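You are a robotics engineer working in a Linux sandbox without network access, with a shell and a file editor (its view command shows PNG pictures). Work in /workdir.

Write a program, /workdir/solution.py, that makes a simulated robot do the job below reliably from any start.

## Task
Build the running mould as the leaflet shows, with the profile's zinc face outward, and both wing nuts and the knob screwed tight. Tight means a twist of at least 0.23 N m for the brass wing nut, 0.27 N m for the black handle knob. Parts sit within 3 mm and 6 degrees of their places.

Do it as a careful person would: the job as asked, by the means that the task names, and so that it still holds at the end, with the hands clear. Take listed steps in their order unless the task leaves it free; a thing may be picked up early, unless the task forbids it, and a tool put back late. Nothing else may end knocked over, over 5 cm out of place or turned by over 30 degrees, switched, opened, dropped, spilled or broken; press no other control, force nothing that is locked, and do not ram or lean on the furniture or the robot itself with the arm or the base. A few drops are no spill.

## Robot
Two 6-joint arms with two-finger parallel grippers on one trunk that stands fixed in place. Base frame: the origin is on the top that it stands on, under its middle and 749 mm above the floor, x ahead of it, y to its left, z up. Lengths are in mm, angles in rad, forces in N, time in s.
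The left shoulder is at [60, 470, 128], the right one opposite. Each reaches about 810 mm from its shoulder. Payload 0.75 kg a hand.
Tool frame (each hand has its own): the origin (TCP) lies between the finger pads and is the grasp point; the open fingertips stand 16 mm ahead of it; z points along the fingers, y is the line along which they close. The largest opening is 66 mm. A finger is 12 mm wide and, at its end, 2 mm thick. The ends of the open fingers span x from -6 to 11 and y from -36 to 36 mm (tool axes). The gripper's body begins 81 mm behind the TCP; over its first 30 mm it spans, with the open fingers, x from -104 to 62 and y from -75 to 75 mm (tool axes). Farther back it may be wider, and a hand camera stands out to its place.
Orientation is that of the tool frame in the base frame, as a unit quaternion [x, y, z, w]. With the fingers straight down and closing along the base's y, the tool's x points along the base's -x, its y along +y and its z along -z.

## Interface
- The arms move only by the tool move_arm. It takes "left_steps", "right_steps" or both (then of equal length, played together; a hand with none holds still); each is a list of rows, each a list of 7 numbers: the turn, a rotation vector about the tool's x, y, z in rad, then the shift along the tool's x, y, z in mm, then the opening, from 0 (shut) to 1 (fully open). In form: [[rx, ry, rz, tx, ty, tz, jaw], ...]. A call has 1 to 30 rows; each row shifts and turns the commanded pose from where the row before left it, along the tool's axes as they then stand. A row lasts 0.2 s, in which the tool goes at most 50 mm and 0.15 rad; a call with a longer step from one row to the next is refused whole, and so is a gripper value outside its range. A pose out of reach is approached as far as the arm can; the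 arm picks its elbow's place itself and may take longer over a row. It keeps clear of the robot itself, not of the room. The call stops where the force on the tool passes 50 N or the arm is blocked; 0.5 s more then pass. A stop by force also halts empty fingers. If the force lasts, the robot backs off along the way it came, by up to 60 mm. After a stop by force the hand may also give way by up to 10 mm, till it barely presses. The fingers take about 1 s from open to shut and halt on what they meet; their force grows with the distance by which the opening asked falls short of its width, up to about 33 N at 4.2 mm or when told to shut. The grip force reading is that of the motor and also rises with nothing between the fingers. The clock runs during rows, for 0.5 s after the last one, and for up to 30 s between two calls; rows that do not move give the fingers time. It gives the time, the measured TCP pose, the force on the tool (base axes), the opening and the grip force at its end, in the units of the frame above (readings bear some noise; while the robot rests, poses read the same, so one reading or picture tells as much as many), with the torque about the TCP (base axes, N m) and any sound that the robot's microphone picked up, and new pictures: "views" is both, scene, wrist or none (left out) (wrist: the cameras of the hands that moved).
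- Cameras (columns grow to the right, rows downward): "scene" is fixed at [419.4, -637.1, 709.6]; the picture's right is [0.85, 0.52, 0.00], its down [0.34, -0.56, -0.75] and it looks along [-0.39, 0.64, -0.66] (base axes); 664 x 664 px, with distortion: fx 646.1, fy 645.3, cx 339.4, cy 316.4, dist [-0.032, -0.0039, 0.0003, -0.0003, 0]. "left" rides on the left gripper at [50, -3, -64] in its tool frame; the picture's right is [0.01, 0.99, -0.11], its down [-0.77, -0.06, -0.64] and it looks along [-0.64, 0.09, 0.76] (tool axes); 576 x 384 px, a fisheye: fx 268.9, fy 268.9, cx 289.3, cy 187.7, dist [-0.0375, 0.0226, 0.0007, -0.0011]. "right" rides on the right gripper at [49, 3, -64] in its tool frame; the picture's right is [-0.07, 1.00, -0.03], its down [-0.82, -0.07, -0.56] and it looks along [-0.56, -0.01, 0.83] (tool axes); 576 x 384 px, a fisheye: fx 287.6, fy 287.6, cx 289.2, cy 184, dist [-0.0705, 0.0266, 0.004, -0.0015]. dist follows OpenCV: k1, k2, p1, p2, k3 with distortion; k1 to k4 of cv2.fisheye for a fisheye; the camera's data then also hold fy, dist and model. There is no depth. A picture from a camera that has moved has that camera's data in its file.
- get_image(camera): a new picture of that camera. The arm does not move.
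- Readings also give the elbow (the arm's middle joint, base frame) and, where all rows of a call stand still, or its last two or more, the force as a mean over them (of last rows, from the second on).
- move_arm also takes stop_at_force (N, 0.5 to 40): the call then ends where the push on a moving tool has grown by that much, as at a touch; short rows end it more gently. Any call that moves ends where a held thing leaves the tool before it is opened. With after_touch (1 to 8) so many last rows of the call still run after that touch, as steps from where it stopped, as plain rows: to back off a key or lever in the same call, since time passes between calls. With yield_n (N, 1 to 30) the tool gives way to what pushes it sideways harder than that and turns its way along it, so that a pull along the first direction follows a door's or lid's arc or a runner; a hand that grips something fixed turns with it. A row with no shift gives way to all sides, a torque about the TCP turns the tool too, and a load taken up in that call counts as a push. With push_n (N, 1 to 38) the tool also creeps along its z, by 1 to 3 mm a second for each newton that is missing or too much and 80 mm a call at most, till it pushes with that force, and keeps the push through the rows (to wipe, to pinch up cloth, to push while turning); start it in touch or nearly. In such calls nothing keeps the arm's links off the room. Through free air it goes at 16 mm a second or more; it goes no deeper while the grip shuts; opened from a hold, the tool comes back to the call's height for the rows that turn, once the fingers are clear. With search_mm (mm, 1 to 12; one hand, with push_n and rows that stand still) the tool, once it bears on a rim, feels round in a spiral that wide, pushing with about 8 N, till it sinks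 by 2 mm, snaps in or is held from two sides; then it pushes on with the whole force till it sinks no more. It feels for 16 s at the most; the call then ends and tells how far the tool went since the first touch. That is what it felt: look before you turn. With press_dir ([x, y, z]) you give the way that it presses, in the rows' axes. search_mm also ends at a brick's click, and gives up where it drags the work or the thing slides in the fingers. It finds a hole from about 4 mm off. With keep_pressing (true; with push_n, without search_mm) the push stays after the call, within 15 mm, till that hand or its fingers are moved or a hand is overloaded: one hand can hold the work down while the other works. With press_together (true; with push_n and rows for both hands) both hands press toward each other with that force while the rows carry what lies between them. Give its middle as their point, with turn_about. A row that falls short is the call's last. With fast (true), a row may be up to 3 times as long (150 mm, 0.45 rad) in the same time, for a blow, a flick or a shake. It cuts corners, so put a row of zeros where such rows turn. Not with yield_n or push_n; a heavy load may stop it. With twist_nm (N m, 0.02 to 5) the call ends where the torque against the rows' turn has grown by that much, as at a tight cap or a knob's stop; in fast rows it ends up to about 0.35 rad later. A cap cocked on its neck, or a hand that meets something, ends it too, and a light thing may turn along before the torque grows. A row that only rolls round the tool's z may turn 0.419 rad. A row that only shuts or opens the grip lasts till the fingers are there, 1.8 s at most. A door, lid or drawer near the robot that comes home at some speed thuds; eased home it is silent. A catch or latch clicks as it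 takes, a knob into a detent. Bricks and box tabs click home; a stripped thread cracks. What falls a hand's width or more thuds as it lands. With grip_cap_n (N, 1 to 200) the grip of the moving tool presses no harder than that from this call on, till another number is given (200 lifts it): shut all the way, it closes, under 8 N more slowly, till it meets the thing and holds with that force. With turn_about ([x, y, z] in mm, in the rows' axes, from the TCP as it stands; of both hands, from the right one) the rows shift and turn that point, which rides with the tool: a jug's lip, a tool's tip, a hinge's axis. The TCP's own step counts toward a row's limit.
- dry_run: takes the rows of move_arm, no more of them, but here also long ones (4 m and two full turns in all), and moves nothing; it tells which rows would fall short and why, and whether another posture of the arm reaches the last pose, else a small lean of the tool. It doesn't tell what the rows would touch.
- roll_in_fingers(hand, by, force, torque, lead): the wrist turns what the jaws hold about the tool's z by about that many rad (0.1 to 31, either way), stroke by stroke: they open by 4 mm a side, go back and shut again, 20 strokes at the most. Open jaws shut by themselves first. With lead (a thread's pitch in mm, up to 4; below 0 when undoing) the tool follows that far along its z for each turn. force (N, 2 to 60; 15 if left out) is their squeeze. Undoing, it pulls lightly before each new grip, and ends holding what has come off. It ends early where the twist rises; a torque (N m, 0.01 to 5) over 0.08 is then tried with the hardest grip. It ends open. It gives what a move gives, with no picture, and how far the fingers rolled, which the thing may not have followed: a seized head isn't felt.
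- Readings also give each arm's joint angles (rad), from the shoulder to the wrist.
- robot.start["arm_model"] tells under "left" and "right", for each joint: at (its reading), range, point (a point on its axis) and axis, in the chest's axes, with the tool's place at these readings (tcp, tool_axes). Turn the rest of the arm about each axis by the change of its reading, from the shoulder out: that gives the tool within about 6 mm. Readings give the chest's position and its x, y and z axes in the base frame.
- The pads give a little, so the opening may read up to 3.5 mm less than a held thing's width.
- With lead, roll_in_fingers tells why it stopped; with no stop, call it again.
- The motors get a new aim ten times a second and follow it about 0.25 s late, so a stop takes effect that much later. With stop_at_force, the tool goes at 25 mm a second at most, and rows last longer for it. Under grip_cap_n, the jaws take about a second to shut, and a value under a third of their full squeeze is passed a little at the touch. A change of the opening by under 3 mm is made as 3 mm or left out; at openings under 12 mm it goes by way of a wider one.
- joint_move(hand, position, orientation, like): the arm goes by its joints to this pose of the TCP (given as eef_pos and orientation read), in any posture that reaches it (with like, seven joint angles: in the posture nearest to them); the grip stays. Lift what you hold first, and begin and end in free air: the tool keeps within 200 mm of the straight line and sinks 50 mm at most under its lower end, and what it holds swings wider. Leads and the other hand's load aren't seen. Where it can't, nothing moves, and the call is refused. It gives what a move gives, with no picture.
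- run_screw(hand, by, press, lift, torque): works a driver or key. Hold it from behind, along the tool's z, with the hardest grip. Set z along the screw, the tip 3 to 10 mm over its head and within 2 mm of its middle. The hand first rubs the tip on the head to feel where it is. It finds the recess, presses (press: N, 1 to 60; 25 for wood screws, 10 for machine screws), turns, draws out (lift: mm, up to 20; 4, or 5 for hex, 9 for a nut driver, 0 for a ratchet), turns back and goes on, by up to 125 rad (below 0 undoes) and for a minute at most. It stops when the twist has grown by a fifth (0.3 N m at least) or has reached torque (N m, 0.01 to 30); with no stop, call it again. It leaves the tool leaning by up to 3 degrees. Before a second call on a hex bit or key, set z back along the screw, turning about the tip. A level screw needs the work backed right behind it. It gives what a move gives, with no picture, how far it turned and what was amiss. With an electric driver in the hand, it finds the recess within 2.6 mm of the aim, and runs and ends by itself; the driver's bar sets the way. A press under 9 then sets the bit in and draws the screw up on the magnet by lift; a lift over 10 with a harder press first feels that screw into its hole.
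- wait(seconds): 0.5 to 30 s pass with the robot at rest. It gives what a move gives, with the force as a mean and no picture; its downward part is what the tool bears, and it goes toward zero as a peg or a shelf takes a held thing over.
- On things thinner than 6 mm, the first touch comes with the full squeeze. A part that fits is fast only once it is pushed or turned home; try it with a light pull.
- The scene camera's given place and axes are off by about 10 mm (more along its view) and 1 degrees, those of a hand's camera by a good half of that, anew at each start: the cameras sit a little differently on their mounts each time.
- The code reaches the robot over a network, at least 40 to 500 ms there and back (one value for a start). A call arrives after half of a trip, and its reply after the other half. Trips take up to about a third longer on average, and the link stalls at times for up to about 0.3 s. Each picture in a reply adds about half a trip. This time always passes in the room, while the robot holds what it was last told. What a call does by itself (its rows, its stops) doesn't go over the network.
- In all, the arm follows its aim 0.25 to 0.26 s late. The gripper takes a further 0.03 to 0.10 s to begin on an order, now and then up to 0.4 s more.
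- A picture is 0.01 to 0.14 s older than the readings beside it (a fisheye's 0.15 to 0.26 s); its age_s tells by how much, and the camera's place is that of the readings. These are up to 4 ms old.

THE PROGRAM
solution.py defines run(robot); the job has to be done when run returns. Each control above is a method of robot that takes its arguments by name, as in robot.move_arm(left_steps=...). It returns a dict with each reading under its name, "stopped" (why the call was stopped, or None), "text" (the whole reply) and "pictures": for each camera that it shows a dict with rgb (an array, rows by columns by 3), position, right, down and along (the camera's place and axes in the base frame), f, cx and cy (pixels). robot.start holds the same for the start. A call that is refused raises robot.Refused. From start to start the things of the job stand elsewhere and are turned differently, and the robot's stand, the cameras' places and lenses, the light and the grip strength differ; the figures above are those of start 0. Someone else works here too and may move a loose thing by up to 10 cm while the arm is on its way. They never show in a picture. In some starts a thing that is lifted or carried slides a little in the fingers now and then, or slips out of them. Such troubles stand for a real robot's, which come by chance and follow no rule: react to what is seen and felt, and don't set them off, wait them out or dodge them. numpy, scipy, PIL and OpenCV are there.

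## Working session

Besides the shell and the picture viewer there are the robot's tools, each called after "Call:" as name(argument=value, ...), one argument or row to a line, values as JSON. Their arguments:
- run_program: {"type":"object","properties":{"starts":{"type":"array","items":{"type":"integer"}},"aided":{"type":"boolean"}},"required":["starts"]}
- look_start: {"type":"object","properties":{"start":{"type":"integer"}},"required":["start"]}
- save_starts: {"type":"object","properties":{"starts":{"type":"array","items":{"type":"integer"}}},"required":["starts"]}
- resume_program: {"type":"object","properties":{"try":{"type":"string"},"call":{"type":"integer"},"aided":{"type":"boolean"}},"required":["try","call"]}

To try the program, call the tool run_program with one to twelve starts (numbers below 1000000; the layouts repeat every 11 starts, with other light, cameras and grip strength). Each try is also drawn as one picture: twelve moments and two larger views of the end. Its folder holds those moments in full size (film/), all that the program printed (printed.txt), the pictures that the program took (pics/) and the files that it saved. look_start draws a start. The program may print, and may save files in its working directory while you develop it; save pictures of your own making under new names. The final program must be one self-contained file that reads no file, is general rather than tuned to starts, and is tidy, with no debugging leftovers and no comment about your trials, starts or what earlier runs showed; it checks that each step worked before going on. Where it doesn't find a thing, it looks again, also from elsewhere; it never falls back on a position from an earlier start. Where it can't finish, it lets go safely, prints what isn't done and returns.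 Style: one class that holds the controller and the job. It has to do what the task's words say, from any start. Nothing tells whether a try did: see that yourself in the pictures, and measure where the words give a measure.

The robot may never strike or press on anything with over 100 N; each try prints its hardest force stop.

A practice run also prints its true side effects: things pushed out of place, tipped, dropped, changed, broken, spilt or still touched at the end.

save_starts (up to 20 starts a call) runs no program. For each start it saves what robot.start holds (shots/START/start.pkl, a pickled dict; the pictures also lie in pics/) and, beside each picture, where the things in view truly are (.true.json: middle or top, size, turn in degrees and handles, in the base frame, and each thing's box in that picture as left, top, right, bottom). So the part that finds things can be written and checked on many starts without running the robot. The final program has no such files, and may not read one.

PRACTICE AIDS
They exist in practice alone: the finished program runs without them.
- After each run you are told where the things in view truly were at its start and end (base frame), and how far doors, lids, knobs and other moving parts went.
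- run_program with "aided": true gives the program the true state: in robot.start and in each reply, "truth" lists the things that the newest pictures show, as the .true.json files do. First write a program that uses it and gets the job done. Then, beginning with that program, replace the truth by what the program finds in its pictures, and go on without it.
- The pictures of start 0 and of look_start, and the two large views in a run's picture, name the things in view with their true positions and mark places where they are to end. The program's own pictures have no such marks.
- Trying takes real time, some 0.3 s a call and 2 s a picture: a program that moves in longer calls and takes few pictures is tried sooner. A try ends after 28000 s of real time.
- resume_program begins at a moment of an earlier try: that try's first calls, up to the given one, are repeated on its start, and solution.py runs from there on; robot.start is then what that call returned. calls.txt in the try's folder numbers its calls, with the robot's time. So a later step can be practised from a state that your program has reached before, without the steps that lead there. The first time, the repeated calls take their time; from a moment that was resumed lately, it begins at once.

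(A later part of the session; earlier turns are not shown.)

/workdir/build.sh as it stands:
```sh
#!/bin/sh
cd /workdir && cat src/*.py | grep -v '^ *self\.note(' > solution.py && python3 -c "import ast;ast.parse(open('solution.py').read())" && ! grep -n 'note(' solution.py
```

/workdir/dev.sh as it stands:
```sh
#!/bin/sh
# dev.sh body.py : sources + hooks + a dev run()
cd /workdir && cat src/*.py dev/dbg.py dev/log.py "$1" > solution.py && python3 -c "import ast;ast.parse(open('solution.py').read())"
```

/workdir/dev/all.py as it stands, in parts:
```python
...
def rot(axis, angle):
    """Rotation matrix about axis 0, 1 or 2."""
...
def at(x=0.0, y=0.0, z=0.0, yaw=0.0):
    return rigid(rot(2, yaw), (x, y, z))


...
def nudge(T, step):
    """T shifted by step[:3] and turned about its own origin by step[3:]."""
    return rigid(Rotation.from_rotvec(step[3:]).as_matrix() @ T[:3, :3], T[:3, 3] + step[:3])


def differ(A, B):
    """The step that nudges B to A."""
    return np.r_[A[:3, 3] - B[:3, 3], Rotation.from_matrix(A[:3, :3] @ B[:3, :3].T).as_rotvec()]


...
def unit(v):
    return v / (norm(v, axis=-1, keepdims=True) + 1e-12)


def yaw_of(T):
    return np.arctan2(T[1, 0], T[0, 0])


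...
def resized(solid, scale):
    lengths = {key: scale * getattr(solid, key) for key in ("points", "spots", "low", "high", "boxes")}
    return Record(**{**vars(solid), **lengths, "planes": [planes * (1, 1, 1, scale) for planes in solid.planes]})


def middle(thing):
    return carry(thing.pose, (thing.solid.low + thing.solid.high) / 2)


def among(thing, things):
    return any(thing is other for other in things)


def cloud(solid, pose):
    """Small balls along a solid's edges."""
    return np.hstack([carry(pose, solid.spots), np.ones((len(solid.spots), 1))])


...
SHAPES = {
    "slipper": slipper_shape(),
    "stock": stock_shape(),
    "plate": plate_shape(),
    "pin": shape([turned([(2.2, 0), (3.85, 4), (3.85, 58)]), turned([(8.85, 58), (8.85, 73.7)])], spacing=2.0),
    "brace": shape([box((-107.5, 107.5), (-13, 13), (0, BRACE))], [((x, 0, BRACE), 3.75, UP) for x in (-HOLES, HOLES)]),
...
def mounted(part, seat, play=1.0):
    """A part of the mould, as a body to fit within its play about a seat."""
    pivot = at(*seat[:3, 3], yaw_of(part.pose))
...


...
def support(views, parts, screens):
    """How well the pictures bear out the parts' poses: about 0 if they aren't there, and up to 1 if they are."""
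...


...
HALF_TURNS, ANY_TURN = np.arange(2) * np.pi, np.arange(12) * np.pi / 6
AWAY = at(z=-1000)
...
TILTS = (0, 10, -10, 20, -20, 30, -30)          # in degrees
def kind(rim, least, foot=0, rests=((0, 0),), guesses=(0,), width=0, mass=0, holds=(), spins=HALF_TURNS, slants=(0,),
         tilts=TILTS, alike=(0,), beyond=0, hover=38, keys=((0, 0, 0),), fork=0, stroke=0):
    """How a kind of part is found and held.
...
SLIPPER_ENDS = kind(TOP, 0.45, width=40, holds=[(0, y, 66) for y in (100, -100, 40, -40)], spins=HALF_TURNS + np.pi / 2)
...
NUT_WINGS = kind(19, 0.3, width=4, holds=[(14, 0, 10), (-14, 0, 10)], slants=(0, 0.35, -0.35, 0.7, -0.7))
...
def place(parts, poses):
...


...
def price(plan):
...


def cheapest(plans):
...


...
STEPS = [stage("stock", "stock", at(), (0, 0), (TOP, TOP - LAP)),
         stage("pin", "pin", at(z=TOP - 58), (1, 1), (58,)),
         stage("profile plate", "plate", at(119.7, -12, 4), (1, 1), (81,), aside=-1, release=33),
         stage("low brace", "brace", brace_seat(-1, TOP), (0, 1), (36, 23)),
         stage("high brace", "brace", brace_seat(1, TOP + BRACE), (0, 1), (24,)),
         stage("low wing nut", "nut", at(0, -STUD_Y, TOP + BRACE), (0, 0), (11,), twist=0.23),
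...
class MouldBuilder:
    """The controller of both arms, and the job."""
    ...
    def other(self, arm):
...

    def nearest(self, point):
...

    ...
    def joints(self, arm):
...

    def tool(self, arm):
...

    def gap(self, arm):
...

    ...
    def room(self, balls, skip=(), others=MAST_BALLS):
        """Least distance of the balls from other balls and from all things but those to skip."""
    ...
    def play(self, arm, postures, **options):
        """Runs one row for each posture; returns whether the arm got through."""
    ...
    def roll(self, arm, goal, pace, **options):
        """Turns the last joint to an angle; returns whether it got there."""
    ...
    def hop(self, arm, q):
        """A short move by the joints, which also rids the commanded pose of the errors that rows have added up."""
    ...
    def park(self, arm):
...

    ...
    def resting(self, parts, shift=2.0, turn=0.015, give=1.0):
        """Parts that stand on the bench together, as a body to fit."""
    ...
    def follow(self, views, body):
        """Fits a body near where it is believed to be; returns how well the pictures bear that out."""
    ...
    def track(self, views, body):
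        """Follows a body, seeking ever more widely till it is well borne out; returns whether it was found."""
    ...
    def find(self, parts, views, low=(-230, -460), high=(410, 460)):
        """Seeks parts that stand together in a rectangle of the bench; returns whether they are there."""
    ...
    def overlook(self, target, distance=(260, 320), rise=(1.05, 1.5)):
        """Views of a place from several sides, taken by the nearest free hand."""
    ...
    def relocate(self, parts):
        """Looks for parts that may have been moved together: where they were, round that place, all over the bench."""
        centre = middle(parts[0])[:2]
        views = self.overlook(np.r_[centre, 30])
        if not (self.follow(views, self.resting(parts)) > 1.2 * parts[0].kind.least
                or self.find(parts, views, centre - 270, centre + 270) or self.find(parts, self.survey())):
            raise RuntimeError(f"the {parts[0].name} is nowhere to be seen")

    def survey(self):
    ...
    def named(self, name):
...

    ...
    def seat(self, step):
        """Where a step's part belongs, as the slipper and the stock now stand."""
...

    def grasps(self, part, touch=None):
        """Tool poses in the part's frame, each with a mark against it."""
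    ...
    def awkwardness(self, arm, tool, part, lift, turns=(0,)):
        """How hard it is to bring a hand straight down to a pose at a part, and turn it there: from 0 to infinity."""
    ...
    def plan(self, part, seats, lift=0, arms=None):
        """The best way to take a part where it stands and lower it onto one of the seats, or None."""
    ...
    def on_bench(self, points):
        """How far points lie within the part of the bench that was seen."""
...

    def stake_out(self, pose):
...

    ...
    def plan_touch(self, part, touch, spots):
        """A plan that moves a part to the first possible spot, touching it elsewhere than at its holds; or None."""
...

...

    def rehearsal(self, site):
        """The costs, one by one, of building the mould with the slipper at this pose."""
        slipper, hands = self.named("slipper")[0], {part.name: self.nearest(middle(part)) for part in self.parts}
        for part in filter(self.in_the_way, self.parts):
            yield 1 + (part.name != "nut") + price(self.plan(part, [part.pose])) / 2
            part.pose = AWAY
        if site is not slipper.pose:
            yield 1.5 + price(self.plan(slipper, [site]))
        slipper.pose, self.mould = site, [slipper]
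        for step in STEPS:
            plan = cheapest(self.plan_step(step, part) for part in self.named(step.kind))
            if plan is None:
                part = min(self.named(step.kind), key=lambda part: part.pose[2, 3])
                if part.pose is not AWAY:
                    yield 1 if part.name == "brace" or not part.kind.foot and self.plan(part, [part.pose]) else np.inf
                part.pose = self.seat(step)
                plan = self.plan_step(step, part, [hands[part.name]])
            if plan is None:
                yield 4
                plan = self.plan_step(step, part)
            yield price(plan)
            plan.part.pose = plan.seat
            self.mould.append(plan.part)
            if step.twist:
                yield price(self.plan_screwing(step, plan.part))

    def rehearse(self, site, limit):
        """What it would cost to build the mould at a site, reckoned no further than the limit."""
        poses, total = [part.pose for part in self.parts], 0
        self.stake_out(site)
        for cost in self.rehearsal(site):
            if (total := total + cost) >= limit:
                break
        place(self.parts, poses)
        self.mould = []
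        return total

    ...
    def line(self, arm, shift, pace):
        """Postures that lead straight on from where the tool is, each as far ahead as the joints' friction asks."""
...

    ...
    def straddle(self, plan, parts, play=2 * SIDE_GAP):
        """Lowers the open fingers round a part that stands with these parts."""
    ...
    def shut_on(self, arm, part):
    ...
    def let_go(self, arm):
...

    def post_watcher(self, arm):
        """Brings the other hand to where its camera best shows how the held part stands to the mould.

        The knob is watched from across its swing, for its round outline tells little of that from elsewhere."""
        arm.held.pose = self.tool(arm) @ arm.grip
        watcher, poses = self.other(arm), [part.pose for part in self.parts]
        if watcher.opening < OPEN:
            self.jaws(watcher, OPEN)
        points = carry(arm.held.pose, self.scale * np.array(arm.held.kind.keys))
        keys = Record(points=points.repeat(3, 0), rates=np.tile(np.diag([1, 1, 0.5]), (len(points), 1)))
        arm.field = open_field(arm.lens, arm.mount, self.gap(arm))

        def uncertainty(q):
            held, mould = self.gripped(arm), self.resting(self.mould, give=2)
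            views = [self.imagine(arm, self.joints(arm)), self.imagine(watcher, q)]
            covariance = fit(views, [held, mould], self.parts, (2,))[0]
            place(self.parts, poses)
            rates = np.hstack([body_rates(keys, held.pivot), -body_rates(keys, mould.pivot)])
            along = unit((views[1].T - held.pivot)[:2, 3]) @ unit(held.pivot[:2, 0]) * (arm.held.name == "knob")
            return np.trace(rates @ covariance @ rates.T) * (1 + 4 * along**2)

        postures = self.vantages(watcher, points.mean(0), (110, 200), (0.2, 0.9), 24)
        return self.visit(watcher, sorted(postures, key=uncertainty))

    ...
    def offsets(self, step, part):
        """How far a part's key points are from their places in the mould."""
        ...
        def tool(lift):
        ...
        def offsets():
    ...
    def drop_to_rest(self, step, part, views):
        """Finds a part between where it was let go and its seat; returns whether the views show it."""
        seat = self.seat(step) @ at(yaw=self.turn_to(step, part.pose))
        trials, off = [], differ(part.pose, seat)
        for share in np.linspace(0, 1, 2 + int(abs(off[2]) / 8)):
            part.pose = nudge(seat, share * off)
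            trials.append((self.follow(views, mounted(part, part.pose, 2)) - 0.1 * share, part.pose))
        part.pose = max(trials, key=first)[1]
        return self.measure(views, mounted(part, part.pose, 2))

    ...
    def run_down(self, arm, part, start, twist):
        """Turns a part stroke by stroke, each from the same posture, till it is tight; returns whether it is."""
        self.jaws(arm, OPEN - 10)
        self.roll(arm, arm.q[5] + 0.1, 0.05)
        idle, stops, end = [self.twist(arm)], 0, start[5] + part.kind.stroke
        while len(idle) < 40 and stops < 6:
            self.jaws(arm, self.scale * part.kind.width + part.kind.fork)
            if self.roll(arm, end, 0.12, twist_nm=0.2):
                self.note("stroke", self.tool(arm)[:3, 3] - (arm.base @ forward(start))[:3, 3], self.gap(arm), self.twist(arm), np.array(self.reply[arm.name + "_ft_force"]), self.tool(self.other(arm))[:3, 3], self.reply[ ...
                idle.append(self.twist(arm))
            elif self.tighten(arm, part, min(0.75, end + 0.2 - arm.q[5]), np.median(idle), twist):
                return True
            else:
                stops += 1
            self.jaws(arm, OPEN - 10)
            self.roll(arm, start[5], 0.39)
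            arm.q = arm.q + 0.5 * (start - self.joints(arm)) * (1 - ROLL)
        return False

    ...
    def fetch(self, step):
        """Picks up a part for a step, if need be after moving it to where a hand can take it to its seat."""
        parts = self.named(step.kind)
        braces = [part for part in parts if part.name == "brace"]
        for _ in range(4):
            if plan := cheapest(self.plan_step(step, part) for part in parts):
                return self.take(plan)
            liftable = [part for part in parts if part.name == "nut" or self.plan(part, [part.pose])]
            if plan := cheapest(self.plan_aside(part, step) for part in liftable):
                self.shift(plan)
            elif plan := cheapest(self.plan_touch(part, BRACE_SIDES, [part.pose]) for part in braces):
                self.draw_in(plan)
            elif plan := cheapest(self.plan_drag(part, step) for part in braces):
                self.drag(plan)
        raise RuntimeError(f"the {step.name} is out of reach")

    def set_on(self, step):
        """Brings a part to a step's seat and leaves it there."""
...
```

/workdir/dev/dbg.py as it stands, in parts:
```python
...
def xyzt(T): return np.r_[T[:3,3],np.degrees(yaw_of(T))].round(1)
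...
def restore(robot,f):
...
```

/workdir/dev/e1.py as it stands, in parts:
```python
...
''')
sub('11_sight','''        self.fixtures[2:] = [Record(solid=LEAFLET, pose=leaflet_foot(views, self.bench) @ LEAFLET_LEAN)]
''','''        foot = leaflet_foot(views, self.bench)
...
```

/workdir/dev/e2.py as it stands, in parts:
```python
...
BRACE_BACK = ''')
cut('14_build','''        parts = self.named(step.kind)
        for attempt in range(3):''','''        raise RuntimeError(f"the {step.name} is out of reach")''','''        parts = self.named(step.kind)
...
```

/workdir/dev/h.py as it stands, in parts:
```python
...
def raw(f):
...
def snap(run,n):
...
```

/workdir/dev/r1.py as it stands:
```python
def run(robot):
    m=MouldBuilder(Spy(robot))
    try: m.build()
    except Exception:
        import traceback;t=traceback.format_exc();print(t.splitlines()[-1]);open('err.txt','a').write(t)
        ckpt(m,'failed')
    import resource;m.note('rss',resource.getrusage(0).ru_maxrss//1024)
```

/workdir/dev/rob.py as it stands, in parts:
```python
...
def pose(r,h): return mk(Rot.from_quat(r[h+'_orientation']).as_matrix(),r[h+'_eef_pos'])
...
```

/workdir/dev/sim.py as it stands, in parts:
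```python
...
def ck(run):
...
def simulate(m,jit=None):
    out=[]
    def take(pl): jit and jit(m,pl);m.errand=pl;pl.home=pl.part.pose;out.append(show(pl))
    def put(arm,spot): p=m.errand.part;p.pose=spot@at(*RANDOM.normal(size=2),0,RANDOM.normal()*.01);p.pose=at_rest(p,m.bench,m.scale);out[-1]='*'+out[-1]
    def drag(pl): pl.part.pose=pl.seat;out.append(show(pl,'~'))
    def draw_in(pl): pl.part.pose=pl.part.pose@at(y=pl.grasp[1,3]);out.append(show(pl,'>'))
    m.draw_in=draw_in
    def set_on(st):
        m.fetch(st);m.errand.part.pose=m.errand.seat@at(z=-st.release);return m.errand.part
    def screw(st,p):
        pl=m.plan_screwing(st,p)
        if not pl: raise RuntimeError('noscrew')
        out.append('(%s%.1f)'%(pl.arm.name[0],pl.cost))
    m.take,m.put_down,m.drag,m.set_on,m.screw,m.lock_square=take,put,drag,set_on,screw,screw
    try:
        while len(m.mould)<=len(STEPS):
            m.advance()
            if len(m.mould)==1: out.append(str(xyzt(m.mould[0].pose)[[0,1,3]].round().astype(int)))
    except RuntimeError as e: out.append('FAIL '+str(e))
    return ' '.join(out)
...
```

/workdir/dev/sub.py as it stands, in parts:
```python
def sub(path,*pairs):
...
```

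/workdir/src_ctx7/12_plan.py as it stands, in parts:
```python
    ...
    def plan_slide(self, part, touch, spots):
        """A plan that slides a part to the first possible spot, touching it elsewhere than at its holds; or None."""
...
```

View /workdir/runs/049_start5009/film.png

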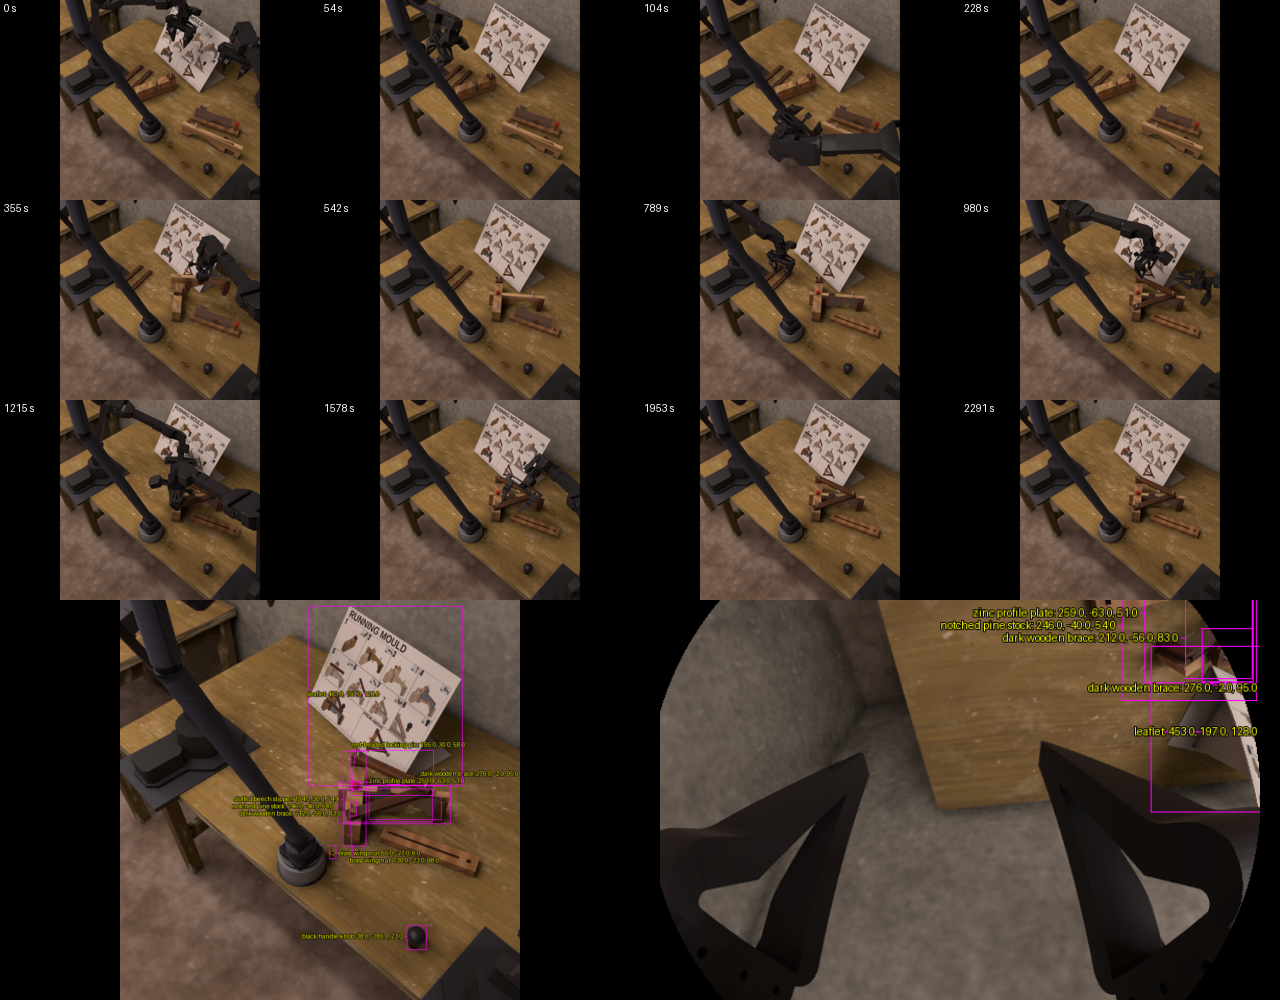

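```bash
cd /workdir/dev && cat sub.py && python3 - <<'EOF'
from sub import sub
sub('13_hand','''        """Turns a part stroke by stroke, each from the same posture, till it is tight; returns whether it is."""
''','''        """Turns a part stroke by stroke till it is tight; returns whether it is.

        A stroke that is cut short is taken up where it ended, so that the fingers always close beside a nut's wings."""
''',
'''            self.roll(arm, start[5], 0.39)
            arm.q = arm.q + 0.5''','''            self.roll(arm, start[5] if arm.q[5] > end - 0.3 else max(start[5], arm.q[5] - 0.25), 0.39)
            arm.q = arm.q + 0.5''',
'''len(idle) < 40 and stops < 6''','''len(idle) < 40 and stops < 10''',
'''        trials, off = [], differ(part.pose, seat)
        for share in np.linspace(0, 1, 2 + int(abs(off[2]) / 8)):
            part.pose = nudge(seat, share * off)
            trials.append((self.follow(views, mounted(part, part.pose, 2)) - 0.1 * share, part.pose))
''','''        trials, off, turns = [], differ(part.pose, seat), part.kind.guesses if step.twist else (0,)
        for share, turn in product(np.linspace(0, 1, 2 + int(abs(off[2]) / 8)), turns):
            part.pose = nudge(seat, share * off) @ at(yaw=turn)
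            trials.append((self.follow(views, mounted(part, part.pose, 2)) - 0.1 * (share + (turn > 0)), part.pose))
''',
'''    def post_watcher(self, arm):''','''    def slide(self, plan):
        """Slides the mould along the bench by its slipper."""
        arm, slipper = plan.arm, plan.part
        self.park(self.other(arm))
        self.straddle(plan, self.mould)
        self.shut_on(arm, slipper)
        start = self.tool(arm)
        self.play(arm, self.line(arm, plan.shift, 4))
        moved = at(*(self.tool(arm) - start)[:2, 3])
        self.note("slid", plan.shift, moved[:2, 3], self.gap(arm), np.array(self.reply[arm.name + "_ft_force"]))
        place(self.mould, [moved @ member.pose for member in self.mould])
        self.hop(arm, self.joints(arm))
        self.let_go(arm)
        self.relocate(self.mould)
        self.stake_out(slipper.pose)

    def post_watcher(self, arm):''')
sub('11_sight','''        centre = middle(parts[0])[:2]
        views = self.overlook(np.r_[centre, 30])
        if not (self.follow(views, self.resting(parts)) > 1.2 * parts[0].kind.least
                or self.find(parts, views, centre - 270, centre + 270) or self.find(parts, self.survey())):
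            raise RuntimeError(f"the {parts[0].name} is nowhere to be seen")
''','''        poses = [part.pose for part in parts]
        for _ in range(2):
            centre = middle(parts[0])[:2]
            views = self.overlook(np.r_[centre, 30])
            if (self.follow(views, self.resting(parts)) > 1.2 * parts[0].kind.least
                    or self.find(parts, views, centre - 270, centre + 270) or self.find(parts, self.survey())):
                return
        place(parts, poses)
        raise RuntimeError(f"the {parts[0].name} is nowhere to be seen")
''')
sub('12_plan','''    def rehearsal(self, site):
        """The costs, one by one, of building the mould with the slipper at this pose."""
        slipper, hands = self.named("slipper")[0], {part.name: self.nearest(middle(part)) for part in self.parts}
        for part in filter(self.in_the_way, self.parts):
            yield 1 + (part.name != "nut") + price(self.plan(part, [part.pose])) / 2
            part.pose = AWAY
        if site is not slipper.pose:
            yield 1.5 + price(self.plan(slipper, [site]))
        slipper.pose, self.mould = site, [slipper]
        for step in STEPS:
''','''    def plan_slide(self, parts):
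        """A plan that slides the mould to where a hand gets at one of these parts and the job can go on; or None."""
        slipper, homes, best = self.mould[0], [member.pose for member in self.mould], Record(cost=99)
        balls = np.vstack([cloud(member.solid, member.pose) for member in self.mould])

        def rated(holds):
            return [(cost + self.awkwardness(arm, slipper.pose @ grasp, slipper, 60), arm, grasp)
                    for cost, arm, grasp in holds if cost < np.inf]

        holds = rated((mark, arm, grasp) for grasp, mark in self.grasps(slipper, SLIPPER_ENDS) for arm in self.arms)
        for length, heading in product((30, 55, 80), ANY_TURN):
            shift = length * rot(2, heading)[:, 0]
            way = np.vstack([balls + (*point, 0) for point in np.linspace(12 * unit(shift), shift, 6)])
            place(self.mould, [at(*shift) @ home for home in homes])
            free = min(self.room(way, self.mould), *self.on_bench(way[way[:, 2] < self.bench + 20])) > 5
            if free and any(self.plan(part, [part.pose]) for part in parts):
                cost, arm, grasp = min(rated(holds), key=first, default=holds[0])
                if (cost := cost + length / 200 + self.rehearse(slipper.pose, best.cost - cost)) < best.cost:
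                    best = Record(cost=cost, part=slipper, arm=arm, grasp=grasp, shift=shift)
        place(self.mould, homes)
        self.stake_out(slipper.pose)
        return best if best.cost < 99 else None

    def rehearsal(self, site):
        """The costs, one by one, of building what is left of the mould with the slipper at this pose."""
        hands = {part.name: self.nearest(middle(part)) for part in self.parts if not among(part, self.mould)}
        for slipper in self.named("slipper"):
            for part in filter(self.in_the_way, self.parts):
                yield 1 + (part.name != "nut") + price(self.plan(part, [part.pose])) / 2
                part.pose = AWAY
            if site is not slipper.pose:
                yield 1.5 + price(self.plan(slipper, [site]))
            slipper.pose, self.mould = site, [slipper]
        for step in STEPS[len(self.mould) - 1:]:
''',
'''        poses, total = [part.pose for part in self.parts], 0
''','''        poses, mould, total = [part.pose for part in self.parts], list(self.mould), 0
''',
'''        self.mould = []
        return total''','''        self.mould = mould
        return total''')
sub('14_build','''                self.drag(plan)
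''','''                self.drag(plan)
            elif plan := not liftable_now and self.plan_slide(parts):
                self.slide(plan)
'''.replace('not liftable_now and ',''),
'''"""Picks up a part for a step, if need be after moving it to where a hand can take it to its seat."""''',
'''"""Picks up a part for a step, if need be after moving it, or the mould, so that a hand can take it to its seat."""'''.replace('Picks up a part for a step','Picks up a step\'s part').replace('take it to its seat','bring it to its seat'))
EOF
sed -i 's/^    m.draw_in=draw_in/    m.draw_in=draw_in\n    def slide(pl): place(m.mould,[at(*pl.shift*.9)@p.pose for p in m.mould]);m.stake_out(m.mould[0].pose);out.append(show(pl,"SLIDE")+str(pl.shift[:2].round())+str(pl.grasp[1,3].round()))\n    m.slide=slide/' sim.py
cat > w1.py <<'EOF'
from sim import *
m=restore(None,ck('047_start81'));m.errand=None;m.site=[]
m.scale=.945
for p in m.parts: p.solid=resized(SHAPES[p.name],m.scale)
for a in m.arms: a.mishaps=[]
s=m.named('slipper')[0];s.pose=at(194,30,m.bench,np.radians(-50));m.mould=[s];m.stake_out(s.pose)
for st in STEPS[:6]:
    p=m.named(st.kind)[0];p.pose=m.seat(st);m.mould.append(p)
m.named('block')[0].pose=at(235,-190,m.bench,np.radians(-80));m.named('knob')[0].pose=at(38,-285,m.bench)
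S=pickle.dumps({k:v for k,v in m.__dict__.items() if not callable(v)})
for yaw in (0,60,120):
    m=MouldBuilder.__new__(MouldBuilder);m.__dict__=pickle.loads(S)
    m.named('nut')[0].pose=at(65,-27,m.bench,np.radians(yaw));t=time.time()
    print(yaw,simulate(m),'%.0fs'%(time.time()-t),flush=True)
EOF
cat /tmp/mov_a.txt /tmp/mov_b.txt; timeout 400 python3 w1.py
```

```text
def sub(path,*pairs):
    path='/workdir/src/'+path+'.py' if '/' not in path else path
    s=open(path).read()
    for a,b in zip(pairs[::2],pairs[1::2]):
        assert s.count(a)==1,(s.count(a),a)
        s=s.replace(a,b)
    open(path,'w').write(s)
def cut(path,a,b,new):
    s=open('/workdir/src/'+path+'.py').read();i=s.index(a);j=s.index(b) if b else len(s);open('/workdir/src/'+path+'.py','w').write(s[:i]+new+s[j:])
0 SLIDEsli:l4.9/10[48. 27.]94.0 nut:l3.3/30 (l0.3) kno:r0.0/0 (r0.5) 5s
60 FAIL the high wing nut is out of reach 16s
120 *nut:r1.8/30 nut:r0.6/20 (l0.3) kno:r0.0/0 (r0.5) 1s
```

```bash
cd /workdir/dev && cat > w2.py <<'EOF'
exec(open('w1.py').read().split('for yaw in')[0])
from syn import plot
print('leaflet',xyzt(m.fixtures[2].pose))
for yaw in range(0,180,15):
    m=MouldBuilder.__new__(MouldBuilder);m.__dict__=pickle.loads(S)
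    n=m.named('nut')[0];n.pose=at(65,-27,m.bench,np.radians(yaw))
    a=price(m.plan(n,[n.pose])),price(m.plan_touch(n,NUT_WINGS,[n.pose]))
    place(m.mould,[AWAY]*9)
    print(yaw,np.round(a,1),np.round((price(m.plan(n,[n.pose])),price(m.plan_touch(n,NUT_WINGS,[n.pose]))),1))
m=MouldBuilder.__new__(MouldBuilder);m.__dict__=pickle.loads(S);n=m.named('nut')[0];n.pose=at(65,-27,m.bench,np.radians(60))
homes=[p.pose for p in m.mould];balls=np.vstack([cloud(p.solid,p.pose) for p in m.mould])
for L,h in product((30,55,80,110),ANY_TURN):
    sh=L*rot(2,h)[:,0];way=np.vstack([balls+(*pt,0) for pt in np.linspace(12*unit(sh),sh,6)]);place(m.mould,[at(*sh)@x for x in homes])
    r,b=m.room(way,m.mould),m.on_bench(way[way[:,2]<m.bench+20]).min()
    if r>5: print(L,round(np.degrees(h)),round(r),round(b),price(m.plan(n,[n.pose])),price(m.plan_touch(n,NUT_WINGS,[n.pose])))
EOF
python3 w2.py; cat /tmp/mov_a.txt /tmp/mov_b.txt
```

```text
leaflet [365.  220.   -2.3 -98. ]
0 [inf inf] [5.6 0.5]
15 [inf inf] [inf 0.7]
30 [inf inf] [inf 1.4]
45 [inf inf] [inf 2.5]
60 [inf inf] [inf inf]
75 [inf inf] [inf inf]
90 [inf 4.6] [inf 2.7]
105 [inf 1.8] [inf 1.7]
120 [inf  2.] [inf 0.9]
135 [inf 3.3] [5.9 0.7]
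150 [inf inf] [5.6 0.7]
165 [inf inf] [inf 0.7]
30 0 30 54 inf inf
30 30 35 61 inf inf
30 60 33 74 inf inf
30 90 28 86 inf inf
30 120 20 92 inf inf
30 150 7 95 inf inf
30 300 18 63 inf inf
30 330 28 55 inf inf
55 30 16 42 inf inf
55 60 33 64 inf inf
55 90 28 86 inf inf
55 120 20 92 inf inf
55 300 14 45 inf inf
55 330 8 31 inf inf
80 60 14 50 inf inf
80 90 23 86 inf inf
80 120 21 92 inf inf
110 120 22 92 inf inf
047_start81 {'nut': '0/16'}
```

```bash
cd /workdir/dev && python3 - <<'EOF'
from sub import sub
sub('12_plan','''    def plan_aside(self, part, step=None):''','''    def plan_lift(self, part, spots):
        """A plan that lifts a part to one of these spots, a nut by a wing if its hub is hemmed in; or None."""
        return self.plan(part, spots) or self.plan_touch(part, NUT_WINGS, spots * (part.name == "nut"))

    def plan_aside(self, part, step=None):''',
'''        return self.plan(part, spots) or self.plan_touch(part, NUT_WINGS, spots * (part.name == "nut"))

    def plan_righting''','''        return self.plan_lift(part, spots)

    def plan_righting''',
'''any(self.plan(part, [part.pose]) for part in parts)''','''any(self.plan_lift(part, [part.pose]) for part in parts)''',
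'''                if part.pose is not AWAY:
                    yield 1 if part.name == "brace" or not part.kind.foot and self.plan(part, [part.pose]) else np.inf
''','''                if part.pose is not AWAY:
                    lift = None if part.kind.foot else self.plan_lift(part, [part.pose])
                    yield 1 if part.name == "brace" or lift and lift.touch is part.kind else 20 + price(lift)
''')
sub('14_build','''part.name == "nut" or self.plan(part, [part.pose])]''','''self.plan_lift(part, [part.pose])]''')
EOF
sed -i 's/for yaw in (0,60,120)/for yaw in (0,20,40,60,75,150,170)/' w1.py; python3 w1.py;  cat /tmp/mov_a.txt /tmp/mov_b.txt; cat > w3.py <<'EOF'
exec(open('w1.py').read().split('for yaw in')[0])
K=[kind(19, 0.3, width=4, holds=[(14, 0, 10), (-14, 0, 10)], slants=(0, 0.35, -0.35, 0.7, -0.7),tilts=TILTS+(40,-40)),kind(19, 0.3, width=4, holds=[(14, 0, 10), (-14, 0, 10)], slants=(0, 0.35, -0.35, 0.7, -0.7,1,-1)),kind(19,.3,width=44,holds=[(0,0,8)],spins=HALF_TURNS+np.pi/2)]
print(SHAPES['nut'].low,SHAPES['nut'].high)
for yaw in range(45,100,15):
    m=MouldBuilder.__new__(MouldBuilder);m.__dict__=pickle.loads(S)
    n=m.named('nut')[0];n.pose=at(65,-27,m.bench,np.radians(yaw));place(m.mould,[AWAY]*9)
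    print(yaw,np.round([price(m.plan_touch(n,k,[n.pose])) for k in K],1))
EOF
python3 w3.py
```

```text
0 SLIDEsli:l4.9/10[48. 27.]94.0 nut:l3.3/30 (l0.3) kno:r0.0/0 (r0.5) 13s
20 SLIDEsli:l25.0/10[ 28. -48.]94.0 *nut:l3.7/30 nut:l0.1/0 (l0.3) kno:r0.0/0 (r0.5) 11s
40 SLIDEsli:l27.4/10[ 28. -48.]94.0 SLIDEsli:l25.0/10[26. 15.]94.0 *nut:r3.7/30 nut:r0.5/10 (l0.3) kno:r0.0/0 (r0.5) 14s
60 FAIL the high wing nut is out of reach 25s
75 FAIL the high wing nut is out of reach 24s
150 SLIDEsli:l4.2/10[48. 27.]94.0 nut:l2.7/30 (l0.3) kno:r0.0/0 (r0.5) 13s
170 SLIDEsli:l24.9/10[ 48. -28.]94.0 *nut:r2.2/20 nut:r0.6/10 (l0.3) kno:r0.0/0 (r0.5) 9s
047_start81 {'nut': '0/16'}
047_start82 {'nut': '0/16'}
047_start83 {'nut': '0/16'}
047_start84 {'nut': '0/16'}
047_start78 {'nut': '0/7', 'knob': '0/5'}
047_start79 {'nut': '0/10', 'knob': '0/5'}
[-15.8  -8.    0. ] [15.8  8.  19. ]
45 [2.5 2.5 inf]
60 [inf 4.6 1.6]
75 [inf 5.  1.7]
90 [2.7 2.7 inf]
```

```bash
cd /workdir/dev && pkill -f mov.py; python3 - <<'EOF'
from sub import sub
sub('05_job','''KNOB_TIPPED =''','''NUT_TIPS = kind(19, 0.3, width=31, holds=[(0, 0, 4)], spins=HALF_TURNS + np.pi / 2)
KNOB_TIPPED =''')
sub('12_plan','''        """A plan that lifts a part to one of these spots, a nut by a wing if its hub is hemmed in; or None."""
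        return self.plan(part, spots) or self.plan_touch(part, NUT_WINGS, spots * (part.name == "nut"))
''','''        """A plan that lifts a part to one of these spots, a nut by its wings if its hub is hemmed in; or None."""
        touches = (NUT_WINGS, NUT_TIPS) if part.name == "nut" else ()
        return self.plan(part, spots) or cheapest(self.plan_touch(part, touch, spots) for touch in touches)
''')
EOF
cat r7.py; sed 's/NUT_WINGS/NUT_TIPS/g' r7.py > r8.py; cd ..; ./dev.sh dev/r8.py
```

```text
def run(robot):
    import glob
    m=None
    for f in ('041_start72/ck_92','041_start70/ck_92'):
        x=restore(robot,'/workdir/runs/%s.pkl'%f)
        d=abs(np.array(x.reply['left_eef_pos'])-robot.start['left_eef_pos']).sum()+abs(x.reply['t']-robot.start['t'])
        if m is None or d<best: m,best=x,d
    m.errand=None
    try:
        m.choose_site()
        for rep in range(2):
          for nut in m.named('nut'):
            plan=m.plan_touch(nut,NUT_WINGS,m.free_spots(nut,lambda:True))
            if not plan: print('no plan');continue
            try:
                m.shift(plan);print('shifted',xyzt(plan.seat),xyzt(nut.pose))
            except RuntimeError as e:
                print('mishap',e);m.recover()
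            m.errand=None
        m.stand_back()
    except Exception:
        import traceback;t=traceback.format_exc();print(t.splitlines()[-1]);open('err.txt','a').write(t)
```

Call:
resume_program(
  try="041_start72",
  call=92,
  aided=true,
)

```text
start 72: the program ran to its end; ended at 510 s after 218 calls; force stops 0; side effects: none; picture: runs/051_start72/film.png
truly, at the start (base frame, mm): slotted beech slipper middle [53.0, -131.0, 57.0], turned 110.0 degrees; notched pine stock middle [-66.0, 218.0, 57.0], turned 115.0 degrees; zinc profile plate middle [81.0, 233.0, 54.0], turned -98.0 degrees; red-headed locking pin middle [66.0, 120.0, 37.0], turned 62.0 degrees; dark wooden brace middle [51.0, -254.0, 1.0], turned -179.0 degrees; dark wooden brace middle [-3.0, -334.0, 1.0], turned -179.0 degrees; brass wing nut middle [214.0, 46.0, 5.0], turned 91.0 degrees; brass wing nut middle [192.0, 183.0, 5.0], turned 71.0 degrees; black handle knob middle [239.0, 321.0, 23.0], turned 120.0 degrees; slotted wooden block middle [79.0, 218.0, 7.0], turned 82.0 degrees
truly, at the end (base frame, mm): slotted beech slipper middle [53.0, -131.0, 57.0], turned 110.0 degrees; notched pine stock middle [-66.0, 218.0, 57.0], turned 115.0 degrees; zinc profile plate middle [81.0, 233.0, 54.0], turned -98.0 degrees; red-headed locking pin middle [66.0, 120.0, 37.0], turned 62.0 degrees; dark wooden brace middle [51.0, -254.0, 1.0], turned -179.0 degrees; brass wing nut middle [223.0, 115.0, 5.0], turned 164.0 degrees; brass wing nut middle [-22.0, 303.0, 5.0], turned 50.0 degrees; black handle knob middle [239.0, 321.0, 23.0], turned 120.0 degrees
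shifted [-91.  102.5  -5.5 -55. ] [-90.5 102.2  -4.8 -55.1]
shifted [242.6  17.6  -5.5 163.2] [242.9  14.7  -5.1 163.7]
shifted [220.5 118.5  -5.5 163. ] [222.  117.1  -5.2 163.8]
shifted [-24.6 304.7  -5.5  50.1] [-25.4 305.5  -5.4  50. ]
```

```bash
cd /workdir/dev && cat > w4.py <<'EOF'
from h import *
import re
for run in ['047_start%d'%s for s in (78,79,80,81,82,83)]:
    ns=[int(l.split()[0]) for l in open(f'/workdir/runs/{run}/log.txt') if ' skew ' in l]
    for n in ns[-1:]:
        m,V,tag=snap(run,n);t=time.time();out=[]
        nuts=sorted(m.named('nut'),key=lambda p:-p.pose[2,3])
        m.track(V,m.resting(m.mould+nuts[:1],give=2))
        for st,p,turn in ((STEPS[5],nuts[0],yaw_of(nuts[0].pose)+1.3),(STEPS[6],nuts[1],0)):
            p.pose=at(*m.seat(st)[:3,3]+(0,0,6),turn);r=m.drop_to_rest(st,p,V)
            out+=[r,round(support(V,[p],m.parts),2),m.offsets(st,p).round(1).ravel()]
        print(run,len(V),*out,'%.0fs'%(time.time()-t),flush=True)
EOF
timeout 300 python3 w4.py
```

```text
Traceback (most recent call last):
  File "/workdir/dev/w4.py", line 6, in <module>
    m,V,tag=snap(run,n);t=time.time();out=[]
            ~~~~^^^^^^^
  File "/workdir/dev/h.py", line 19, in snap
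    f=sorted(glob.glob(f'/workdir/runs/{run}/v_{n}_*.pkl'),key=os.path.getmtime)[0];m,V=raw(f)
      ~~~~~~~~~~~~~~~~~~~~~~~~~~~~~~~~~~~~~~~~~~~~~~~~~~~~~~~~~~~~~~~~~~~~~~~~~~^^^
IndexError: list index out of range
```

```bash
cd /workdir && for r in runs/04[0-7]*; do echo -n "$r:$(ls $r | grep -c '^v_') "; done; df -h /workdir | tail -1; grep " skew " runs/047_start78/log.txt | cut -c1-60
```

```text
runs/040_start58:0 runs/041_start66:107 runs/041_start67:23 runs/041_start68:75 runs/041_start69:92 runs/041_start70:87 runs/041_start71:94 runs/041_start72:91 runs/041_start73:39 runs/041_start74:95 runs/041_start75:120 runs/041_start76:79 runs/042_start72:0 runs/043_start76:0 runs/044_start68:0 runs/045_start75:0 runs/046_start72:20 runs/047_start77:11 runs/047_start78:14 runs/047_start79:8 runs/047_start80:8 runs/047_start81:8 runs/047_start82:10 runs/047_start83:8 runs/047_start84:8 runs/047_start85:13 runs/047_start86:8 runs/047_start87:8 /dev/vda        252G   23G   60G  28% /
  925 skew [161.0 -0.3 1.2 -84.8] [160.6 -0.7 0.9]
  1064 skew [160.6 0.2 1.3 -85.3] [160.2 1.2 -0.1]
```

```bash
cd /workdir/dev && sed -i "s/\['047_start%d'%s for s in (78,79,80,81,82,83)\]/['041_start%d'%s for s in eval(sys.argv[1])]/" w4.py && (timeout 200 python3 w4.py 66,69,70,71 & timeout 200 python3 w4.py 72,74,75,76; wait)
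```

```text
Traceback (most recent call last):
  File "/workdir/dev/w4.py", line 6, in <module>
    m,V,tag=snap(run,n);t=time.time();out=[]
            ~~~~^^^^^^^
  File "/workdir/dev/h.py", line 19, in snap
    f=sorted(glob.glob(f'/workdir/runs/{run}/v_{n}_*.pkl'),key=os.path.getmtime)[0];m,V=raw(f)
      ~~~~~~~~~~~~~~~~~~~~~~~~~~~~~~~~~~~~~~~~~~~~~~~~~~~~~~~~~~~~~~~~~~~~~~~~~~^^^
IndexError: list index out of range
Traceback (most recent call last):
  File "/workdir/dev/w4.py", line 6, in <module>
    m,V,tag=snap(run,n);t=time.time();out=[]
            ~~~~^^^^^^^
  File "/workdir/dev/h.py", line 19, in snap
    f=sorted(glob.glob(f'/workdir/runs/{run}/v_{n}_*.pkl'),key=os.path.getmtime)[0];m,V=raw(f)
      ~~~~~~~~~~~~~~~~~~~~~~~~~~~~~~~~~~~~~~~~~~~~~~~~~~~~~~~~~~~~~~~~~~~~~~~~~~^^^
IndexError: list index out of range
```

```bash
cd /workdir/dev; grep " skew " ../runs/041_start72/log.txt | cut -c1-40; ls ../runs/041_start72 | grep '^v_' | sort -t_ -k2 -n | tail -42 | tr '\n' ' '; cat > w4.py <<'EOF'
from h import *
for run in ['041_start%d'%s for s in eval(sys.argv[1])]:
    done=0
    for f in sorted(glob.glob(f'/workdir/runs/{run}/v_*.pkl'),key=lambda f:-int(f.split('_')[-2])):
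        m,V=raw(f)
        if len(m.mould)!=6 or len(V)<2 or any(a.held for a in m.arms): continue
        m,V,tag=snap(run,f.split('_')[-2]);t=time.time();out=[]
        nuts=sorted(m.named('nut'),key=lambda p:-p.pose[2,3])
        if nuts[0].pose[2,3]<50: continue
        m.track(V,m.resting(m.mould+nuts[:1],give=2))
        for st,p,turn in ((STEPS[5],nuts[0],yaw_of(nuts[0].pose)+1.3),(STEPS[6],nuts[1],0)):
            p.pose=at(*m.seat(st)[:3,3]+(0,0,6),turn);r=m.drop_to_rest(st,p,V)
            out+=[r,round(support(V,[p],m.parts),2),m.offsets(st,p).round(1).ravel()]
        print(run,len(V),*out,'%.0fs'%(time.time()-t),flush=True)
        done+=1
        if done==2: break
EOF
(timeout 100 python3 w4.py 66,69,70 & timeout 100 python3 w4.py 72,74,75; wait) 2>&1 | tail -20
```

```text
  789 skew [0.5 -90.9 169.1 3.8] [170.4 
  830 skew [-0.7 -90.6 170.1 0.2] [170.5
  960 skew [-0.6 -90.5 170.2 0.2] [170.7
v_655_brace.pkl v_662_brace.pkl v_669_nut.pkl v_673_nut.pkl v_720_nut.pkl v_724_nut.pkl v_736_nut.pkl v_746_nut.pkl v_754_nut.pkl v_763_nut.pkl v_770_nut.pkl v_794_slipper.pkl v_798_slipper.pkl v_835_slipper.pkl v_839_slipper.pkl v_859_slipper.pkl v_863_slipper.pkl v_942_nut.pkl v_964_nut.pkl v_968_nut.pkl v_984_nut.pkl v_994_nut.pkl v_1004_nut.pkl v_1012_nut.pkl v_1019_nut.pkl v_1027_slipper.pkl v_1031_slipper.pkl v_1051_slipper.pkl v_1055_slipper.pkl v_1140_nut.pkl v_1168_knob.pkl v_1172_knob.pkl v_1188_knob.pkl v_1200_knob.pkl v_1210_knob.pkl v_1222_knob.pkl v_1229_knob.pkl v_1236_slipper.pkl v_1240_slipper.pkl v_1253_slipper.pkl v_1257_slipper.pkl v_1358_knob.pkl 041_start66 2 True 0.75 [-0.2  0.1  0.3] False 0.0 [-0.1 -0.1 -0.2] 2s
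041_start72 2 True 0.97 [-0.1  0.   0.4] False -0.01 [ 1.5 -2.  -0.3] 3s
041_start66 2 True 0.75 [-0.1  0.1  5.6] False 0.02 [-1.6 -0.9 -0.6] 4s
041_start72 2 True 0.6 [-0.1  0.   6.1] False -0.06 [2.3 0.8 1.8] 4s
041_start74 2 True 0.94 [-0.9 -0.4  0.2] False 0.06 [2.7 2.9 0. ] 3s
041_start69 2 True 0.97 [-0.1 -0.   0. ] False 0.06 [-0.   2.2 -0.3] 3s
041_start69 2 True 0.85 [0.1 0.2 6. ] False 0.0 [ 0.  -0.1  0.2] 3s
041_start74 2 True 0.78 [-0.3 -0.   6.1] False 0.06 [4.  1.  1.2] 3s
041_start70 2 True 0.85 [ 0.2  0.2 -0. ] False -0.04 [-0.  -0.   0.1] 3s
041_start75 2 True 0.83 [-0.2 -0.  -0. ] False 0.04 [2.4 2.1 1. ] 3s
041_start70 2 True 0.67 [ 0.1 -0.1  6.4] False 0.02 [ 0.5 -0.1 -0.4] 4s
041_start75 2 True 0.62 [-0.2 -0.2  5.8] True 0.24 [-0.4 -0.4 -0.7] 4s
```

```bash
cd /workdir && ./build.sh; awk 'length>120' solution.py; ./dev.sh dev/r1.py
```

```text
(no output)
```

Call:
run_program(
  starts=[5005,5009],
  aided=true,
)

```text
start 5005: the program ran to its end; ended at 2549 s after 1766 calls; force stops 1, the hardest at 50 N; side effects: none; picture: runs/052_start5005/film.png
truly, at the start (base frame, mm): slotted beech slipper middle [87.0, -123.0, 54.0], turned 97.0 degrees; notched pine stock middle [-130.0, 235.0, 54.0], turned 95.0 degrees; zinc profile plate middle [94.0, 183.0, 51.0], turned -91.0 degrees; red-headed locking pin middle [92.0, 68.0, 34.0], turned 139.0 degrees; dark wooden brace middle [77.0, -234.0, -3.0], turned -155.0 degrees; dark wooden brace middle [-25.0, -332.0, -3.0], turned -179.0 degrees; brass wing nut middle [145.0, 43.0, 1.0], turned 103.0 degrees; brass wing nut middle [235.0, 116.0, 1.0], turned 95.0 degrees; black handle knob middle [168.0, 293.0, 20.0], turned 81.0 degrees; slotted wooden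 block middle [93.0, 168.0, 3.0], turned 89.0 degrees
truly, at the end (base frame, mm): slotted beech slipper middle [176.0, -67.0, 54.0], turned -144.0 degrees; notched pine stock middle [95.0, -119.0, 54.0], turned -144.0 degrees; zinc profile plate middle [68.0, -131.0, 51.0], turned -144.0 degrees; red-headed locking pin middle [177.0, -67.0, 58.0], turned 25.0 degrees; dark wooden brace middle [80.0, -80.0, 86.0], turned 65.0 degrees; dark wooden brace middle [134.0, -156.0, 99.0], turned 8.0 degrees; brass wing nut middle [231.0, -142.0, 115.0], turned -118.0 degrees; brass wing nut middle [122.0, 8.0, 103.0], turned -179.0 degrees; black handle knob middle [37.0, -170.0, 134.0], turned -124.0 degrees
Mishap: the left arm was stopped on its way.
The running mould is built and screwed tight.

start 5009: the program ran to its end; ended at 2349 s after 1332 calls; force stops 0; side effects: none; picture: runs/052_start5009/film.png
truly, at the start (base frame, mm): slotted beech slipper middle [168.0, 153.0, 54.0], turned -107.0 degrees; notched pine stock middle [142.0, -214.0, 54.0], turned 107.0 degrees; zinc profile plate middle [224.0, -156.0, 51.0], turned -68.0 degrees; red-headed locking pin middle [262.0, -252.0, 36.0], turned 147.0 degrees; dark wooden brace middle [158.0, 271.0, 3.0], turned 12.0 degrees; dark wooden brace middle [149.0, 342.0, 3.0], turned 11.0 degrees; brass wing nut middle [10.0, -106.0, 6.0], turned -115.0 degrees; brass wing nut middle [-3.0, -208.0, 6.0], turned -81.0 degrees; black handle knob middle [38.0, -285.0, 23.0], turned -61.0 degrees; leaflet middle [453.0, 197.0, 128.0], turned -98.0 degrees; slotted wooden block middle [229.0, -169.0, 9.0], turned 112.0 degrees
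truly, at the end (base frame, mm): slotted beech slipper middle [193.0, 30.0, 54.0], turned -50.0 degrees; notched pine stock middle [244.0, -39.0, 54.0], turned -50.0 degrees; zinc profile plate middle [257.0, -63.0, 51.0], turned -50.0 degrees; red-headed locking pin middle [193.0, 31.0, 58.0], turned 99.0 degrees; dark wooden brace middle [211.0, -56.0, 83.0], turned -21.0 degrees; dark wooden brace middle [275.0, -2.0, 94.0], turned 102.0 degrees; brass wing nut middle [257.0, 84.0, 109.0], turned -43.0 degrees; brass wing nut middle [129.0, -23.0, 98.0], turned -131.0 degrees; black handle knob middle [293.0, -88.0, 126.0], turned -14.0 degrees; leaflet middle [453.0, 197.0, 128.0], turned -98.0 degrees
Mishap: the plate isn't where it should be.
The running mould is built and screwed tight.
```

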